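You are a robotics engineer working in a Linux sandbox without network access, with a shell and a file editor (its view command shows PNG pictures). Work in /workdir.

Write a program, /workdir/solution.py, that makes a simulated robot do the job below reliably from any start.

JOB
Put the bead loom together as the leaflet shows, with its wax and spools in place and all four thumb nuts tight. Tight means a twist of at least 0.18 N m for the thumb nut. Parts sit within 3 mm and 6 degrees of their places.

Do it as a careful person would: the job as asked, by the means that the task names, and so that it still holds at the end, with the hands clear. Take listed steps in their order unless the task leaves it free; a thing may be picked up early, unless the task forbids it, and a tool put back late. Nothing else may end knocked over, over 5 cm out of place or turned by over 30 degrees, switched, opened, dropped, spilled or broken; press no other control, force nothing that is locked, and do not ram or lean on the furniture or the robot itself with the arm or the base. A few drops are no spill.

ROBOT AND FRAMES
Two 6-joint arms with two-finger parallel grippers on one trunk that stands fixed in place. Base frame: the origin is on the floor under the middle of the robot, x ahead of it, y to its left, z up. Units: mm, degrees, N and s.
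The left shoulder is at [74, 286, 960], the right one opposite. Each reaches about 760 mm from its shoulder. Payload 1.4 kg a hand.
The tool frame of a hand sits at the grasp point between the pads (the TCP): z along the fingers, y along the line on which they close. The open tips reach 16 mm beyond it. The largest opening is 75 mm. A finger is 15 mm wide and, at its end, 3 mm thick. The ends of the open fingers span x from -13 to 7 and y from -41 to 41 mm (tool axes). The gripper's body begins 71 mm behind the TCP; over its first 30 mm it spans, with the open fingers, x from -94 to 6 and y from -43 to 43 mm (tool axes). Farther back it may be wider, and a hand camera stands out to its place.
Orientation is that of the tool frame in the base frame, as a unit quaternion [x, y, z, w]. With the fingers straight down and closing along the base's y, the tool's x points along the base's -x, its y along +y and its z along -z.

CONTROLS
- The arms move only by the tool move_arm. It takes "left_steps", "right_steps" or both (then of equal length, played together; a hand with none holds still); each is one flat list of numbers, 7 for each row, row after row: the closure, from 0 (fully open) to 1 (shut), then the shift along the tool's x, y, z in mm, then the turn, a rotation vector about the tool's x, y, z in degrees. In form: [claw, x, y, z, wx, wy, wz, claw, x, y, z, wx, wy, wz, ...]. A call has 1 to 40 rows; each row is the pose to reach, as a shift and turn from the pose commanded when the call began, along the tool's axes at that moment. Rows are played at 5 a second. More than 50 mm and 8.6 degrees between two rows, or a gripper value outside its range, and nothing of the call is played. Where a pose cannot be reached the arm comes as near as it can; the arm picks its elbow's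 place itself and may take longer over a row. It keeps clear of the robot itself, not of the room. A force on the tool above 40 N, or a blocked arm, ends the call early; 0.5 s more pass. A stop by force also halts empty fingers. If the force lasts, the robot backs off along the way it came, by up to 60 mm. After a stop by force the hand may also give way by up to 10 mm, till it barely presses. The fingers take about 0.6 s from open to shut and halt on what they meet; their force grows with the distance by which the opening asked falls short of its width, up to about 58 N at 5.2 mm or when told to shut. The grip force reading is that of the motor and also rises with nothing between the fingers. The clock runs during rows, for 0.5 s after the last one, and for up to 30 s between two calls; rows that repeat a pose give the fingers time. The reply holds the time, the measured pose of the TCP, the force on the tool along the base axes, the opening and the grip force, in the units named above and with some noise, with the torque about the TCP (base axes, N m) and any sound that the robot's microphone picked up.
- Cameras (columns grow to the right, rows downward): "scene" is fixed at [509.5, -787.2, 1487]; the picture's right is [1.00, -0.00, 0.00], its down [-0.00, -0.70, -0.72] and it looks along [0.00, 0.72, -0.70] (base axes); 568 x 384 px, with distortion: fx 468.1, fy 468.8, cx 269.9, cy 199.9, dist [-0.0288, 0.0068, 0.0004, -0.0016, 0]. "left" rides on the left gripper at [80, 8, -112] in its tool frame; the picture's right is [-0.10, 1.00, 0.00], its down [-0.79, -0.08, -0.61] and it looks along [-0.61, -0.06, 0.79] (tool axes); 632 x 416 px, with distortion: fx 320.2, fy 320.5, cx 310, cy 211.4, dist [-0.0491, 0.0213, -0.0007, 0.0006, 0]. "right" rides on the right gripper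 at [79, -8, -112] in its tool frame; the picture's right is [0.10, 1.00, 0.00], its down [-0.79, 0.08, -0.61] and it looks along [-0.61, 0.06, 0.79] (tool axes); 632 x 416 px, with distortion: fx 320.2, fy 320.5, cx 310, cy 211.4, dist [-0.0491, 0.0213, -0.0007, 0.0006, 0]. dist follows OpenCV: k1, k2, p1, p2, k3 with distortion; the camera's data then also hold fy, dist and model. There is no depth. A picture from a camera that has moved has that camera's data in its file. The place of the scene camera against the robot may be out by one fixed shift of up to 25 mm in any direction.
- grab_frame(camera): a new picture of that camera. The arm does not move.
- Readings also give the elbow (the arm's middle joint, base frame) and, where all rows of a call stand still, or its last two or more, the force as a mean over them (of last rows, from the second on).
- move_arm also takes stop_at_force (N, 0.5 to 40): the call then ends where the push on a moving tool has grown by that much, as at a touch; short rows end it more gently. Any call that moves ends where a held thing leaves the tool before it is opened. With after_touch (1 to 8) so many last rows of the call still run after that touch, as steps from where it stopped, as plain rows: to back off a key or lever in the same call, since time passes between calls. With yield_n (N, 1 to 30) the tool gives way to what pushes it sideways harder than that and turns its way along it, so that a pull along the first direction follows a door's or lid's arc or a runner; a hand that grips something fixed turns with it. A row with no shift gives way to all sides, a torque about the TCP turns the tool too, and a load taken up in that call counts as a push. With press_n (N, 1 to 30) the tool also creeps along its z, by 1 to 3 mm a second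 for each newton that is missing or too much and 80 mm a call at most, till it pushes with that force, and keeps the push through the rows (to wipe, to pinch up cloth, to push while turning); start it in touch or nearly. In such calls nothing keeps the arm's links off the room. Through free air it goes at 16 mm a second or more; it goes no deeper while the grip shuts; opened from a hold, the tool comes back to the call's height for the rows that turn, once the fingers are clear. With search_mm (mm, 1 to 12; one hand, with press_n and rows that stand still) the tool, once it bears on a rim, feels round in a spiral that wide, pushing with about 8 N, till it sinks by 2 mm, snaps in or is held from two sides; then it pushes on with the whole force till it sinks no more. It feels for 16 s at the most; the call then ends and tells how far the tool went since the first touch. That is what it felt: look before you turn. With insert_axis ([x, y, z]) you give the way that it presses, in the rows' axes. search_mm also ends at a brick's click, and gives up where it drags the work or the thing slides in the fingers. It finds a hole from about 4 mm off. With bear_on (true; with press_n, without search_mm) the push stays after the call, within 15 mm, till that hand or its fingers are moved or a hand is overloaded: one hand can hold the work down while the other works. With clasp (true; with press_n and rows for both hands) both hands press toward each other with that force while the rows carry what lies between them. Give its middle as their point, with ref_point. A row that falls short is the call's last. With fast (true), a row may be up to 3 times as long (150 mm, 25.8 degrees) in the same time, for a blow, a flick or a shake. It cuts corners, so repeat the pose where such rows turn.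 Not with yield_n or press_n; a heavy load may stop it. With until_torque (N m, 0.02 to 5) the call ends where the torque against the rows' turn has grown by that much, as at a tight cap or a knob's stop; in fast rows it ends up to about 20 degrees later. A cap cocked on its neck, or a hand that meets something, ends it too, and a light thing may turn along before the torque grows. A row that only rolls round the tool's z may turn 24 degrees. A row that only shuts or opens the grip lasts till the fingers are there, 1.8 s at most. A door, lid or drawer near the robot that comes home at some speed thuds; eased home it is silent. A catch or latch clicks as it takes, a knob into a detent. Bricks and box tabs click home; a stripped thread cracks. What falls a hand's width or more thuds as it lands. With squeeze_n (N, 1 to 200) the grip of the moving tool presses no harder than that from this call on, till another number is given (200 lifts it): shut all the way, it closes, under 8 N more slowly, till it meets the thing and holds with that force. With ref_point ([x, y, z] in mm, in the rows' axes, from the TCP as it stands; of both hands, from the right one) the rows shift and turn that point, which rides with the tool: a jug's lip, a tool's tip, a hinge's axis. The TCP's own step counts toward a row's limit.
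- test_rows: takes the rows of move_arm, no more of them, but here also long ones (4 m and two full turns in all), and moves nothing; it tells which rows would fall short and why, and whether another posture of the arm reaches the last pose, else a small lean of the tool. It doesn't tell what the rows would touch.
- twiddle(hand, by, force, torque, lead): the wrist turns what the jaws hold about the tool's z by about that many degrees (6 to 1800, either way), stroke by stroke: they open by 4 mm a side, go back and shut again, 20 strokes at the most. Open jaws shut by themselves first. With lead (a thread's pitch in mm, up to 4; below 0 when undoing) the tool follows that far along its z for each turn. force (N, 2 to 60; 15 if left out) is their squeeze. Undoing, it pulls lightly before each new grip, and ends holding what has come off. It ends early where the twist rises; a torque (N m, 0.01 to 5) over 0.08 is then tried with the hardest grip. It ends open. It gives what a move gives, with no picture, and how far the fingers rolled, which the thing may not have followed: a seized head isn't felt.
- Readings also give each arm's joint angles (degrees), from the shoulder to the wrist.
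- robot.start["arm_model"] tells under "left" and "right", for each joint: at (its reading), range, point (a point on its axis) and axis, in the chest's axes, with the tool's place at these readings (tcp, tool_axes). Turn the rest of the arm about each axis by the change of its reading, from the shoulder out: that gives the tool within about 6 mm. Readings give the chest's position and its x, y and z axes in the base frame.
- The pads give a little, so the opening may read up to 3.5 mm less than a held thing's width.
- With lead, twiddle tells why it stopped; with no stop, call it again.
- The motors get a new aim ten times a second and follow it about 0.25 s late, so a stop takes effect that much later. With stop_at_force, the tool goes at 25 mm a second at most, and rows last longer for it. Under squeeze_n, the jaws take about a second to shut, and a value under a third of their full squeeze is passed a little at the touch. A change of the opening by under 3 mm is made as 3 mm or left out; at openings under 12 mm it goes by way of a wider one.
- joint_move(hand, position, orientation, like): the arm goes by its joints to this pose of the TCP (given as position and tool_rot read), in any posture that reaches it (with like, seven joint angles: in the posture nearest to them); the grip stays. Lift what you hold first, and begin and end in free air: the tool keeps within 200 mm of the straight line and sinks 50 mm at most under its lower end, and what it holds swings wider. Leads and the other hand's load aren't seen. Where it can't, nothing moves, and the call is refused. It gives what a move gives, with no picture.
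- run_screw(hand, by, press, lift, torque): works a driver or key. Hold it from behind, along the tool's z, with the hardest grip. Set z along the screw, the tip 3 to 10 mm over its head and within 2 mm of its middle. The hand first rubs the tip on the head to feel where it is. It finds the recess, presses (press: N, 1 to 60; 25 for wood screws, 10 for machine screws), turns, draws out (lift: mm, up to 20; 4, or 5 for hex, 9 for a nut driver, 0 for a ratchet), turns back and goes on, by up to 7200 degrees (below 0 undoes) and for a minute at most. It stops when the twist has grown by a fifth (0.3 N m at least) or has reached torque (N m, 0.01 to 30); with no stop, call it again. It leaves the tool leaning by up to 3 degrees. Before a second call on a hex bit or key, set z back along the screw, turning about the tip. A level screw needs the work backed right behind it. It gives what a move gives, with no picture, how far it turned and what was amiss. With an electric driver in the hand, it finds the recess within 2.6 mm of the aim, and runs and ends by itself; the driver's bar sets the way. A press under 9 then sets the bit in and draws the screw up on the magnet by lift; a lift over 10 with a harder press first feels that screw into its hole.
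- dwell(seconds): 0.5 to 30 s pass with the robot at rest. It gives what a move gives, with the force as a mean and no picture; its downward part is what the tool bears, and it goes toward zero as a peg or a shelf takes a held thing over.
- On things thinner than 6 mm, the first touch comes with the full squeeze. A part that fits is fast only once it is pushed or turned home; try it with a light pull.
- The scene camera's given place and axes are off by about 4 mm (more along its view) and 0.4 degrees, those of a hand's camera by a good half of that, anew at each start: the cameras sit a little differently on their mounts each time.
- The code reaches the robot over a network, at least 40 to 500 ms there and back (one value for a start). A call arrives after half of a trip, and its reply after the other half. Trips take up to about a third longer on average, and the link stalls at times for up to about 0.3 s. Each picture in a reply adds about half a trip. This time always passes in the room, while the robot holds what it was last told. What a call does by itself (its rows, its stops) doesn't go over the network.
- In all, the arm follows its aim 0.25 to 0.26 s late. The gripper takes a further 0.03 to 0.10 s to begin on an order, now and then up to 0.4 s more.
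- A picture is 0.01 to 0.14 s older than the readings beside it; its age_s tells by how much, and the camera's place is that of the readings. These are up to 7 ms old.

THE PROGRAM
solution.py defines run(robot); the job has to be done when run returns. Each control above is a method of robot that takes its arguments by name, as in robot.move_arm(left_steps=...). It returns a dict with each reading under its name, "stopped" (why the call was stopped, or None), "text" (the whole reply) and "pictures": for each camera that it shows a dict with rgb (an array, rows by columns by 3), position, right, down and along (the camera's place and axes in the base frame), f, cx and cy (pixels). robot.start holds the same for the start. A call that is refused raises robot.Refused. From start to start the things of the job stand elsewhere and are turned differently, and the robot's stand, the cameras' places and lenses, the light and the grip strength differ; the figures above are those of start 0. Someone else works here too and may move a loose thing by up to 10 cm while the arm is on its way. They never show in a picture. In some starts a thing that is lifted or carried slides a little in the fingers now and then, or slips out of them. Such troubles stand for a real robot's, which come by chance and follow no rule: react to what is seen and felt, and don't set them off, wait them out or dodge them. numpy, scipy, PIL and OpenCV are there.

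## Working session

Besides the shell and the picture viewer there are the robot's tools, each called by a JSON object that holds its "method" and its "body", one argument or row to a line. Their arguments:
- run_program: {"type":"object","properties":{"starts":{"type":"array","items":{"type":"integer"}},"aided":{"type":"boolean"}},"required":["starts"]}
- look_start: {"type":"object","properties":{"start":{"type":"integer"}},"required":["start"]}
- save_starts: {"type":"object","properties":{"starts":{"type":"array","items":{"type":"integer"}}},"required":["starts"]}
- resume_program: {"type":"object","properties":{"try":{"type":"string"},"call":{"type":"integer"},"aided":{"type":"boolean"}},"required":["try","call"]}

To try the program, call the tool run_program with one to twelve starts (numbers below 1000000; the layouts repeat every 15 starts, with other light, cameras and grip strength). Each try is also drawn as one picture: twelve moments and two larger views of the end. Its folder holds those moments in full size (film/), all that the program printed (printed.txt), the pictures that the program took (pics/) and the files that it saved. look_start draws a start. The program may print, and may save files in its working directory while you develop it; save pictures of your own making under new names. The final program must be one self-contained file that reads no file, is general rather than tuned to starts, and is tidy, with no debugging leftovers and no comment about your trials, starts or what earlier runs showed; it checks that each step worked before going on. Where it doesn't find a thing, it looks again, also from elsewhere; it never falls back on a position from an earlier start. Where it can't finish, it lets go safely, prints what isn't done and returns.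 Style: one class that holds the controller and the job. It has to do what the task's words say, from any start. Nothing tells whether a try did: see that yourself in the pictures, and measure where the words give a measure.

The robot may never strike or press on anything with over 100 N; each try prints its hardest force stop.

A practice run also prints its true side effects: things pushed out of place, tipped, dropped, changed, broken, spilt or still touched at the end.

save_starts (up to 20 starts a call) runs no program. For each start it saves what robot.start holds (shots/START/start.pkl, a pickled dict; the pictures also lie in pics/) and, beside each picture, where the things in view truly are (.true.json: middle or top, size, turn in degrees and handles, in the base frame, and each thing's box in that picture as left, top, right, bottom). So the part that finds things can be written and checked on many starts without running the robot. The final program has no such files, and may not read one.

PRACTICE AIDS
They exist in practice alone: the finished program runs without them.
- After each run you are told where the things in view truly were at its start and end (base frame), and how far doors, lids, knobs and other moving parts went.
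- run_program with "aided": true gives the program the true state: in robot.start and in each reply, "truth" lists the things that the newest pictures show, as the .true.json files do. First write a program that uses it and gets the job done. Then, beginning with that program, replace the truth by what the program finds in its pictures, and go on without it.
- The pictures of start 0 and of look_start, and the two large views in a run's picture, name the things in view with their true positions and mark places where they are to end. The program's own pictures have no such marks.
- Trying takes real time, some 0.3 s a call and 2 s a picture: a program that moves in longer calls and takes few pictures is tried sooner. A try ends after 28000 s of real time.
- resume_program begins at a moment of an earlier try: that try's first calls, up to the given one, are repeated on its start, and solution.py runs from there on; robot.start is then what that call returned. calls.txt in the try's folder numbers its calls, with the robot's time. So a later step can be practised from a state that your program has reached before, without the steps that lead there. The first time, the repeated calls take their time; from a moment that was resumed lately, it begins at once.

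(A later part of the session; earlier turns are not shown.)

```bash
cd /workdir && wc -l src/*.py dev/*.py && cat src/10_geometry.py src/20_shapes.py
```

```text
   190 src/10_geometry.py
   258 src/20_shapes.py
   166 src/30_matching.py
   280 src/40_filter.py
   291 src/50_planning.py
   390 src/60_motion.py
    35 dev/a1.py
    77 dev/base.py
    38 dev/c1.py
    13 dev/d1.py
    41 dev/e1.py
    34 dev/e2.py
    41 dev/e3.py
     8 dev/e4.py
    11 dev/e5.py
    26 dev/e6.py
    20 dev/e7.py
     1 dev/full.py
    13 dev/g1.py
    46 dev/g2.py
    50 dev/geo.py
    20 dev/h1.py
    22 dev/h2.py
    11 dev/h3.py
    31 dev/k1.py
    28 dev/k2.py
    39 dev/k3.py
    41 dev/k4.py
    17 dev/k5.py
    33 dev/kin.py
     7 dev/lay.py
    45 dev/lib.py
    10 dev/mont.py
    23 dev/n0.py
     1 dev/noturn.py
    27 dev/p1.py
    35 dev/p2.py
    13 dev/probe.py
    16 dev/r1.py
    30 dev/show.py
    15 dev/t1.py
    41 dev/t2.py
    73 dev/trace.py
   122 dev/vis.py
    28 dev/wrap.py
  2757 total
"""Assembles the bead loom: wax, spools, sides, rollers, comb bars and thumb nuts, in the leaflet's order.

Every picture is matched against edge models of the parts. One Kalman filter takes from these
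matches both the places of the parts and the errors of the arms' readings, so the hands can be
steered in the frame of the table. Units are mm, degrees, N and N m; poses are 4 x 4 matrices.
"""
from itertools import permutations
from types import SimpleNamespace as Record

import cv2
import numpy as np
from scipy.spatial.transform import Rotation

X, Y, Z = np.eye(3)
HANDS = ("left", "right")
TABLE = 740.0
FULL_OPENING = 75.0

# The loom, in the frame of its bed (origin in the middle of the underside).
BED_TOP, STUD_TOP, STUD_X, STUD_Y, PEG_X, PEG_TOP, RING_TOP = 18.0, 88.0, 80.0, 50.0, 49.0, 39.0, 22.0
SIDE_HEIGHT, NOTCH_X, NOTCH_FLOOR, AXLE_RADIUS = 46.0, 118.0, 25.3, 5.0
COMB_HEIGHT, NUT_HEIGHT, NUT_TRAVEL, NUT_PITCH = 11.3, 16.6, 6.0, 1.0
REST_AXLE_HEIGHT, REST_AXLE_X = 22.6, 30.0
LEAFLET_SLOPE = 60.0
RESTING_HEIGHT = {"roller": 13.0}

# A finger in the tool frame, by level: z, x of its back edge, thickness. Its front edge is straight.
FINGER = np.array([[16.0, -10.0, 3.0], [-4.0, -24.0, 7.5], [-20.0, -38.0, 13.5],
                   [-42.0, -62.0, 23.5], [-58.0, -94.0, 31.0], [-72.0, -94.0, 31.0]])
FINGER_FRONT = 6.5


# ---------------------------------------------------------------------------------------- poses

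def unit(v):
    return v / np.linalg.norm(v, axis=-1, keepdims=True)


def pose(rotation, position):
    rotation, position = np.asarray(rotation, float), np.asarray(position, float)
    out = np.zeros(np.broadcast_shapes(rotation.shape[:-2], position.shape[:-1]) + (4, 4))
    out[..., :3, :3], out[..., :3, 3], out[..., 3, 3] = rotation, position, 1.0
    return out


def shift(vector):
    return pose(np.eye(3), vector)


def turn(axis, degrees):
    vector = np.asarray(axis, float) * np.asarray(degrees, float)[..., None]
    return twist(np.concatenate([np.zeros_like(vector), vector], axis=-1))


def twist(values):
    """The pose for a shift and a rotation vector."""
    values = np.asarray(values, float)
    rotation = Rotation.from_rotvec(values[..., 3:].reshape(-1, 3), degrees=True).as_matrix()
    return pose(rotation.reshape(values.shape[:-1] + (3, 3)), values[..., :3])


def untwist(poses):
    vector = Rotation.from_matrix(poses[..., :3, :3].reshape(-1, 3, 3)).as_rotvec(degrees=True)
    return np.concatenate([poses[..., :3, 3], vector.reshape(poses.shape[:-2] + (3,))], axis=-1)


def inverse(poses):
    back = np.swapaxes(poses[..., :3, :3], -1, -2)
    return pose(back, -(back @ poses[..., :3, 3:])[..., 0])


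def carry(poses, points):
    """The points (n x 3, or one) of a frame, in the frame that holds its pose."""
    points = np.asarray(points, float)
    if points.ndim == 1:
        return poses[..., :3, :3] @ points + poses[..., :3, 3]
    return points @ np.swapaxes(poses[..., :3, :3], -1, -2) + poses[..., None, :3, 3]


def standing(x, y, yaw, z=TABLE):
    return shift([x, y, z]) @ turn(Z, yaw)


def heading(poses):
    return np.degrees(np.arctan2(poses[..., 1, 0], poses[..., 0, 0]))


def tilt(poses):
    """The angle between a frame's z and the vertical, whichever way up it is."""
    return np.degrees(np.arccos(np.minimum(np.abs(poses[..., 2, 2]), 1.0)))


def wrap(degrees, period=360.0):
    return (degrees + period / 2) % period - period / 2


def blend(start, goal, step, turn_step=6.0):
    """Poses along the straight way from start to goal, the goal included."""
    way = untwist(inverse(start) @ goal)
    count = max(1, int(np.ceil(max(np.linalg.norm(way[:3]) / step, np.linalg.norm(way[3:]) / turn_step))))
    return start @ twist(np.arange(1, count + 1)[:, None] / count * way)


def pointing(yaw, lean=0.0, roll=0.0):
    """The tool with its fingers down and forward by lean, facing yaw, rolled about the fingers."""
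    return turn(Z, yaw) @ turn(Y, 180.0 - np.asarray(lean, float)) @ turn(Z, roll)


# ----------------------------------------------------------------------------------------- arms

def read_arm(start, hand):
    """The chain of an arm: a swivel, three parallel pitch joints, a wrist yaw and a roll."""
    model = start["arm_model"][hand]
    chest = pose(np.transpose(start["chest axes"]), start["chest position"])
    live = [i for i, (low, high) in enumerate(model["range"]) if low < high]
    axes = Rotation.from_matrix(np.transpose(model["tool_axes"])).as_matrix()
    arm = Record(at=np.array(model["at"])[live], limits=np.array(model["range"])[live],
                 points=carry(chest, np.array(model["point"])[live]), tool=chest @ pose(axes, model["tcp"]),
                 axes=unit(np.array(model["axis"])[live] @ chest[:3, :3].T))
    arm.base = arm.points[0]
    wrist = arm.points[5] + arm.axes[5] * ((arm.points[4] - arm.points[5]) @ arm.axes[5])
    arm.wrist = carry(inverse(arm.tool), wrist)
    arm.outward = np.cross(arm.axes[1], Z)
    arm.plane = [complex((p - arm.base) @ arm.outward, (p - arm.base)[2]) for p in (*arm.points[1:4], wrist)]
    return arm


def forward(arm, joints):
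    """The tool's pose, and each joint's point and axis, for joint angles (... x 6)."""
    chain, points, axes = shift(np.zeros(joints.shape[:-1] + (3,))), [], []
    for i, (point, axis) in enumerate(zip(arm.points, arm.axes)):
        points.append(carry(chain, point))
        axes.append(chain[..., :3, :3] @ axis)
        chain = chain @ shift(point) @ turn(axis, joints[..., i] - arm.at[i]) @ shift(-point)
    return chain @ arm.tool, np.stack(points, axis=-2), np.stack(axes, axis=-2)


def joints_for(arm, tools):
    """The joint angles for tool poses, and how many degrees they keep from their nearest limit."""
    def angle(first, second, axis):
        return np.degrees(np.arctan2((np.cross(first, second) * axis).sum(-1), (first * second).sum(-1)))

    def wrist_angles(frames, outward):
        normal, along = np.cross(Z, outward), frames[..., :3, 2]
        hinge = unit(np.cross(normal, along))
        pitch = (hinge * outward).sum(-1) + 1j * hinge[..., 2]
        return hinge, pitch, angle(normal, along, hinge), angle(hinge, frames[..., :3, 0], along)

    shoulder, elbow, knuckle, wrist = arm.plane
    offset = carry(tools, arm.wrist) - arm.base
    outward = unit(offset * [1, 1, 0])
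    hinge, pitch_0, yaw_0, roll_0 = wrist_angles(arm.tool, arm.outward)
    _, pitch, yaw, roll = wrist_angles(tools, outward)
    span = (offset * outward).sum(-1) + 1j * offset[..., 2] + (knuckle - wrist) * pitch / pitch_0 - shoulder
    upper, fore = abs(elbow - shoulder), abs(knuckle - elbow)
    cosine = (np.abs(span) ** 2 - upper ** 2 - fore ** 2) / (2 * upper * fore)
    bend = np.arccos(np.clip(cosine, -1, 1))
    lift = -np.angle(span / (upper + fore * np.exp(-1j * bend)) / (elbow - shoulder), deg=True)
    fold = np.degrees(bend) + np.angle((knuckle - elbow) / (elbow - shoulder), deg=True)
    change = np.stack([angle(arm.outward, outward, arm.axes[0]), lift, fold,
                       -np.angle(pitch / pitch_0, deg=True) - lift - fold,
                       (yaw - yaw_0) * np.sign(hinge @ arm.axes[4]),
                       (roll - roll_0) * np.sign(arm.tool[:3, 2] @ arm.axes[5])], axis=-1)
    middle = arm.limits.mean(axis=1)
    joints = middle + wrap(arm.at + change - middle)
    slack = np.minimum(joints - arm.limits[:, 0], arm.limits[:, 1] - joints).min(axis=-1)
    stretch = np.where(cosine < 1, np.degrees(bend), -np.degrees(np.arccosh(np.maximum(cosine, 1))))
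    return joints, np.minimum(slack, (stretch - 10.0) / 2)


# An arm's errors: joint offsets, sag under gravity, play, its base, a remainder that changes as
# it moves, and its camera's mount. These are their usual values and their spreads.
OFFSET, SAG, PLAY, BASE, REMAINDER, MOUNT = (slice(6 * i, 6 * i + 6) for i in range(6))
ARM_ERRORS = np.r_[np.zeros(6), 0, .06, .04, .15, .1, .1, 0, .2, .2, .2, .15, .1, np.zeros(18)]
ARM_SPREAD = np.r_[1, 1.5, 1.5, 3, 2, 2, 0, .08, .08, .15, .15, .15, 0, .15, .15, .15, .15, .15,
                   12, 12, 12, 1.2, 1.2, 1.2, .5, .5, .5, .15, .15, .15, 2, 2, 3, .25, .25, .25]


def true_tool(arm, errors, read):
    """Where the tool truly is when it reads as given."""
    joints, _ = joints_for(arm, read)
    nominal, points, axes = forward(arm, joints)
    hand = carry(nominal, [-43.0, 0.0, -130.0])
    load = np.zeros(joints.shape)
    for centre, mass, carried_by in ((hand, 1.2, 6), (points[..., 3, :], 0.8, 3), (points[..., 2, :], 1.2, 2)):
        lever = (np.cross(centre[..., None, :] - points, -Z) * axes).sum(-1) / 100
        load[..., :carried_by] += mass * lever[..., :carried_by]
    bent = joints + errors[..., OFFSET] + errors[..., SAG] * load + errors[..., PLAY] * np.tanh(5 * load)
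    base = shift(arm.base) @ twist(errors[..., BASE]) @ shift(-arm.base)
    return base @ forward(arm, bent)[0] @ inverse(nominal) @ read @ twist(errors[..., REMAINDER])


# --------------------------------------------------------------------------------------- shapes

def shape(colours, body, boxes=(), rods=(), lines=(), circles=(), lean=0.0):
    """A part's model: solid boxes (low, high) and rods (end, end, radius), and the edges to look for.

    The body (half length, half width, bottom, top) gives the points that have to show the part's
    colours, and round it pairs of points of which at least one must not.
    """
    def arrays(items):
        return [[np.array(value, float) for value in item] for item in items]

    def outline(grow, z):
        if model.round:
            return ring(z * Z, Z, length + grow, 14)[0]
        x, y = length + grow, width + grow
        points = [[u, sign * y, z] for sign in (-1, 1) for u in np.linspace(-x, x, 8)]
        points += [[sign * x, v, z] for sign in (-1, 1) for v in np.linspace(-y, y, 5)[1:-1]]
        return carry(turn(X, lean), points)

    length, width, bottom, top = body
    model = Record(colours=colours, body=body, round=length == width, lines=arrays(lines), circles=arrays(circles),
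                   boxes=[(np.minimum(a, b), np.maximum(a, b)) for a, b in arrays(boxes)], rods=arrays(rods))
    margin = 2.0 + width / 25
    model.inside = np.vstack([outline(-margin, top - 1), outline(-margin, bottom + 1)[::2], outline(-0.6 * width, top)[::2]])
    model.around = np.stack([outline(margin, bottom), outline(margin, top)])
    model.hulls = [box_corners(low, high) for low, high in model.boxes]
    model.hulls += [np.vstack([ring(end, unit(b - a), radius, 16)[0] for end in (a, b)]) for a, b, radius in model.rods]
    model.hulls = model.hulls or [outline(0, top)]
    model.corners = np.vstack(model.hulls)
    return model


def box_corners(low, high):
    return np.array([[x, y, z] for x in (low[0], high[0]) for y in (low[1], high[1]) for z in (low[2], high[2])], float)


def box_edges(low, high):
    corners = box_corners(low, high)
    return [(corners[i], corners[i + bit]) for i in range(8) for bit in (1, 2, 4) if not i & bit]


def ring(centre, axis, radius, count):
    """Points round a circle, and its direction at each."""
    first = unit(np.cross(axis, X if abs(axis[0]) < 0.7 else Y))
    angles = np.arange(count)[:, None] * 2 * np.pi / count
    spokes = np.cos(angles) * first + np.sin(angles) * np.cross(axis, first)
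    return centre + radius * spokes, np.cross(axis, spokes)


def build_shapes():
    """The models of all parts. Long parts lie along their x; all but the roller have z = 0 below."""
    both = (-1, 1)
    posts = [([i * STUD_X, j * STUD_Y], STUD_TOP - 0.8, 2.9) for i in both for j in both]
    posts += [([i * PEG_X, 0], PEG_TOP - 0.6, 2.9) for i in both]
    slab = ([-150, -70, 0], [150, 70, BED_TOP - 1.5])
    bed = shape("brown", (150, 70, 0, BED_TOP), [slab],
                [([*at, BED_TOP], [*at, top], radius) for at, top, radius in posts], box_edges(*slab),
                [([*at, top], Z, radius) for at, top, radius in posts] + [(RING_TOP * Z, Z, r) for r in (17.8, 19.8)])

    inner, outer, top, half = NOTCH_X - 5.7, NOTCH_X + 5.7, SIDE_HEIGHT, 9.15
    profile = [(138, 0), (138, top - 3), (135, top), (outer + 2, top), (outer, top - 3), (outer, NOTCH_FLOOR),
               (inner, NOTCH_FLOOR), (inner, top - 3), (inner - 1.5, top)]
    profile += [(-x, z) for x, z in reversed(profile)]
    side = shape("pale", (138, half, 0, top),
                 [([-138, -half, 0], [138, half, NOTCH_FLOOR]), ([-inner, -half, 0], [inner, half, top - 2]),
                  ([1.5 - inner, -half, 0], [inner - 1.5, half, top])]
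                 + [([i * outer, -half, 0], [i * 138, half, top - 3]) for i in both],
                 lines=[([x, j * half, z], [u, j * half, w]) for j in both
                        for (x, z), (u, w) in zip(profile, profile[1:] + profile[:1])]
                 + [([x, -half, z], [x, half, z]) for x, z in profile],
                 circles=[([i * STUD_X, 0, top], Z, 3.8) for i in both])

    bar = ([-62, -11, 0], [62, 11, COMB_HEIGHT])
    comb = shape("brown", (62, 11, 0, COMB_HEIGHT), [bar],
                 [([-30, 0, COMB_HEIGHT + 3], [30, 0, COMB_HEIGHT + 3], 3.0)], box_edges(*bar),
                 [([i * STUD_Y, 0, COMB_HEIGHT], Z, 3.6) for i in both])
    turned = ((-39.0, 39.0, 13.0), (39.0, 40.0, 12.0), (40.0, 62.0, 4.3), (62.0, 72.0, 9.3), (63.7, 70.3, 11.0))
    turned += tuple((-b, -a, radius) for a, b, radius in turned[1:])
    roller = shape("pale", (39.4, 11, -5, 5), rods=[(a * X, b * X, radius) for a, b, radius in turned],
                   circles=[(i * x * X, X, r) for i in both for x, r in ((39, 13), (40, 12), (63.7, 11), (70.3, 11), (72, 9.3))])
    board = ([-85, -62, 0], [85, 62, 6.4])
    rest = shape("pale", (85, 62, 0, 6.4),
                 [board] + [([i * 46, j * REST_AXLE_X + k * 6, 6], [i * 54, j * REST_AXLE_X + k * 12, 26])
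                            for i in both for j in both for k in both], lines=box_edges(*board))
    nut = shape("yellow white", (13, 13, 6.4, 16.3), rods=[(6.4 * Z, 16.3 * Z, 12.7), (0 * Z, 6.4 * Z, 7.2)],
                circles=[(16.3 * Z, Z, 12.7), (6.4 * Z, Z, 12.7), (16.3 * Z, Z, 3.1)])
    wax = shape("yellow", (16, 16, 0, 19), rods=[(0 * Z, 18.5 * Z, 15.8)],
                circles=[(0 * Z, Z, 15.8), (18.5 * Z, Z, 15.8), (19.6 * Z, Z, 14.5)])
    spool = shape("red pale", (13.5, 13.5, 0, 39.3),
                  rods=[(0 * Z, 3 * Z, 13.5), (3 * Z, 36.3 * Z, 13.0), (36.3 * Z, 39.3 * Z, 13.5)],
                  circles=[(z * Z, Z, r) for z, r in ((0, 13.5), (3, 13), (36.3, 13.5), (39.3, 13.5), (39.3, 3.4))])
    sheet = carry(shift(6 * Z) @ turn(X, LEAFLET_SLOPE), [[-210, 0, 0], [210, 0, 0], [210, 297, 0], [-210, 297, 0]])
    leaflet = shape("print", (210, 148.5, 0, 0), lines=zip(sheet, np.roll(sheet, 1, axis=0)), lean=LEAFLET_SLOPE)
    for points in (leaflet.inside, leaflet.around, leaflet.corners, *leaflet.hulls):
        points += sheet.mean(axis=0)
    return dict(bed=bed, leaflet=leaflet, rest=rest, side=side, comb=comb, roller=roller, spool=spool, wax=wax, nut=nut)


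def finger_shape(opening):
    """The outline of the fingers as the hand's own camera sees it."""
    outline = np.array([[6, 20.95, -42], [6, 11.46, -20], [3.92, 8.26, -4], [5.88, 3.32, 16], [5.88, 0.4, 16],
                        [-6.02, 0.4, 16], [-24.13, 0.88, -4], [-38.63, 2.01, -20]]) + opening / 2 * Y
    both = [outline * [1, sign, 1] for sign in (-1, 1)]
    return Record(colours="", lines=[edge for line in both for edge in zip(line, line[1:])],
                  boxes=[], rods=[], circles=[], corners=np.vstack(both))


SHAPES = build_shapes()


def edge_points(model, eye, spacing):
    """Points on a model's edges and outlines as seen from eye, and the edge's direction at each."""
    lines, points, directions = list(model.lines), [], []
    for a, b, radius in model.rods:
        axis = unit(b - a)
        across = eye - a - axis * ((eye - a) @ axis)
        near = min(radius / np.linalg.norm(across), 1.0)
        for sign in (-1, 1):
            rim = radius * (near * unit(across) + sign * np.sqrt(1 - near ** 2) * np.cross(axis, unit(across)))
            lines.append((a + rim, b + rim))
    for a, b in lines:
        count = max(1, int(np.linalg.norm(b - a) / spacing))
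        points.append(a + (np.arange(count)[:, None] + 0.5) / count * (b - a))
        directions.append(np.tile(unit(b - a), (count, 1)))
    for centre, axis, radius in model.circles:
        on_ring, along = ring(centre, axis, radius, max(10, int(6.3 * radius / spacing)))
        points.append(on_ring)
        directions.append(along)
    return np.vstack(points), np.vstack(directions)


def hides(model, eye, points, skin=0.25):
    """For each point, whether the model's solids stand between it and the eye."""
    rays = points - eye
    rays[np.abs(rays) < 1e-9] = 1e-9
    hidden = np.zeros(len(points), bool)
    for low, high in model.boxes:
        first, second = (low + skin - eye) / rays, (high - skin - eye) / rays
        enter, leave = np.minimum(first, second).max(axis=1), np.maximum(first, second).min(axis=1)
        hidden |= (enter < leave) & (enter < 1) & (leave > 0)
    for a, b, radius in model.rods:
        axis, start = unit(b - a), eye - a
        along, height = rays @ axis, start @ axis
        across, off = rays - along[:, None] * axis, start - height * axis
        square, mixed = (across ** 2).sum(axis=1), across @ off
        root = np.sqrt(np.maximum(mixed ** 2 - square * (off @ off - (radius - skin) ** 2), 0))
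        first, second = (skin - height) / along, (np.linalg.norm(b - a) - skin - height) / along
        enter = np.maximum((-mixed - root) / square, np.minimum(first, second))
        leave = np.minimum((-mixed + root) / square, np.maximum(first, second))
        hidden |= (enter < leave) & (enter < 1) & (leave > 0)
    return hidden


def hand_hulls(opening):
    """Convex pieces of the gripper in the tool frame."""
    hulls = [box_corners([-94, -45, -101], [6, 45, -71]), box_corners([-94, -opening / 2, -72], [6, opening / 2, -58])]
    for sign in (-1, 1):
        levels = [[[x, sign * (opening / 2 + y), z] for x in (back, FINGER_FRONT) for y in (0, thickness)]
                  for z, back, thickness in FINGER]
        hulls += [np.array(lower + upper) for lower, upper in zip(levels, levels[1:])]
    return hulls


# ------------------------------------------------------------------------------------- pictures

def read_picture(picture):
    axes = Rotation.from_matrix(np.transpose([picture["right"], picture["down"], picture["along"]])).as_matrix()
    rgb = np.asarray(picture["rgb"])
    return Record(rgb=rgb, image=cv2.GaussianBlur(rgb.astype(np.float32), (0, 0), 0.5),
                  size=np.array(rgb.shape[1::-1]), given=pose(axes, picture["position"]),
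                  focal=np.array([picture["f"], picture.get("fy", picture["f"])]),
                  centre=np.array([picture["cx"], picture["cy"]]),
                  distortion=np.array(picture.get("dist", np.zeros(5)), float),
                  blocked=np.zeros(rgb.shape[:2], bool), edges={})


def project(view, points):
    """Pixels for points in the camera's frame; what lies behind the camera lands far outside."""
    k1, k2, p1, p2, _ = view.distortion
    depth = np.maximum(points[..., 2], 1.0)
    x, y = points[..., 0] / depth, points[..., 1] / depth
    square = np.minimum(x * x + y * y, 2.0)
    radial = 1 + square * (k1 + square * k2)
    bend_x, bend_y = np.clip(x, -2, 2), np.clip(y, -2, 2)
    pixels = np.stack([x * radial + 2 * p1 * bend_x * bend_y + p2 * (square + 2 * bend_x ** 2),
                       y * radial + 2 * p2 * bend_x * bend_y + p1 * (square + 2 * bend_y ** 2)], axis=-1)
    return np.clip(pixels * view.focal + view.centre, -9999, 9999)


def in_sight(view, pixels, border=3):
    inside = ((pixels > border) & (pixels < view.size - 1 - border)).all(axis=-1)
    columns, rows = np.moveaxis(np.where(inside[..., None], np.round(pixels), 0).astype(int), -1, 0)
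    return inside & ~view.blocked[rows, columns]


def silhouette(view, hulls):
    """The pixels that convex solids, given in the camera's frame, cover."""
    mask = np.zeros(view.blocked.shape, np.uint8)
    for hull in hulls:
        ahead = hull[hull[:, 2] > 15]
        if len(ahead) >= 3:
            outline = cv2.convexHull(np.round(project(view, ahead) * 8).astype(np.int32))
            cv2.fillConvexPoly(mask, outline, 1, shift=3)
    return mask


def visible_edges(view, model, placed, solids, pitch=3.0):
    """The model's edge points that the view shows, their pixels and normals; poses are in the camera's frame."""
    eye = inverse(placed)[:3, 3]
    nearest = np.linalg.norm(eye - np.clip(eye, model.corners.min(axis=0), model.corners.max(axis=0)))
    spacing = 0.8 * pitch * max(nearest, 40.0) / view.focal[0]
    points, directions = edge_points(model, eye, spacing)
    seen = carry(placed, points)
    pixels = project(view, seen)
    along = (project(view, carry(placed, points + 0.1 * directions)) - pixels) / 0.1
    length = np.linalg.norm(along, axis=1)
    keep = np.flatnonzero((seen[:, 2] > 20) & in_sight(view, pixels) & (length * seen[:, 2] > 0.15 * view.focal[0]))
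    keep = keep[np.diff(np.floor(np.cumsum(length[keep]) * spacing / pitch), prepend=-1) > 0]
    for other, at in solids:
        if len(keep):
            back = inverse(at)
            keep = keep[~hides(other, back[:3, 3], carry(back, seen[keep]))]
    along = along[keep] / length[keep, None]
    return points[keep], pixels[keep], np.c_[along[:, 1], -along[:, 0]]


def edge_maps(view, reach):
    """For six directions of the normal, how strong an edge lies within about that many pixels."""
    if reach not in view.edges:
        across, down = (cv2.Sobel(cv2.GaussianBlur(view.image, (0, 0), 0.8), -1, *order) / 8 for order in ((1, 0), (0, 1)))
        level, disc = view.image.mean(axis=2) + 25, cv2.getStructuringElement(cv2.MORPH_ELLIPSE, (2 * (reach // 2) + 1,) * 2)
        view.edges[reach] = []
        for cosine, sine in zip(np.cos(np.arange(6) * np.pi / 6).tolist(), np.sin(np.arange(6) * np.pi / 6).tolist()):
            square, askew = (np.linalg.norm(a * across + b * down, axis=2) for a, b in ((cosine, sine), (-sine, cosine)))
            strength = np.maximum((square - 2 * askew) / level - 0.015, 0)
            view.edges[reach].append(cv2.GaussianBlur(cv2.dilate(strength / (strength + 0.04), disc), (0, 0), reach / 2))
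    return np.array(view.edges[reach])


def find_steps(view, pixels, normals, reach):
    """For each pixel, the strongest colour steps along its normal: their offsets and strengths (0 to 1)."""
    offsets = np.arange(-reach - 1, reach + 1.01, 0.5)
    line = pixels[:, None] + offsets[:, None] * normals[:, None]
    aside = np.c_[-normals[:, 1], normals[:, 0]][:, None]
    before, middle, after = (cv2.remap(view.image, (line + side * aside).astype(np.float32), None, cv2.INTER_LINEAR,
                                       borderMode=cv2.BORDER_REPLICATE) for side in (-1, 0, 1))
    profile = (before + middle + after) / 3
    slope = np.linalg.norm(profile[:, 2:] - profile[:, :-2], axis=2)
    askew = np.linalg.norm(after - before, axis=2)[:, 2:-2] / 2
    left, peak, right = slope[:, :-2], slope[:, 1:-1], slope[:, 2:]
    fine = np.clip(0.25 * (left - right) / np.minimum(left - 2 * peak + right, -1e-6), -0.3, 0.3)
    strength = np.maximum((peak - askew) / (profile[:, 2:-2].mean(axis=2) + 25) - 0.025, 0)
    strength *= (peak >= left) & (peak > right)
    best = np.argsort(-strength, axis=1)[:, :6]
    strength = np.take_along_axis(strength, best, axis=1)
    return np.take_along_axis(offsets[2:-2] + fine, best, axis=1), strength / (strength + 0.1)
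```

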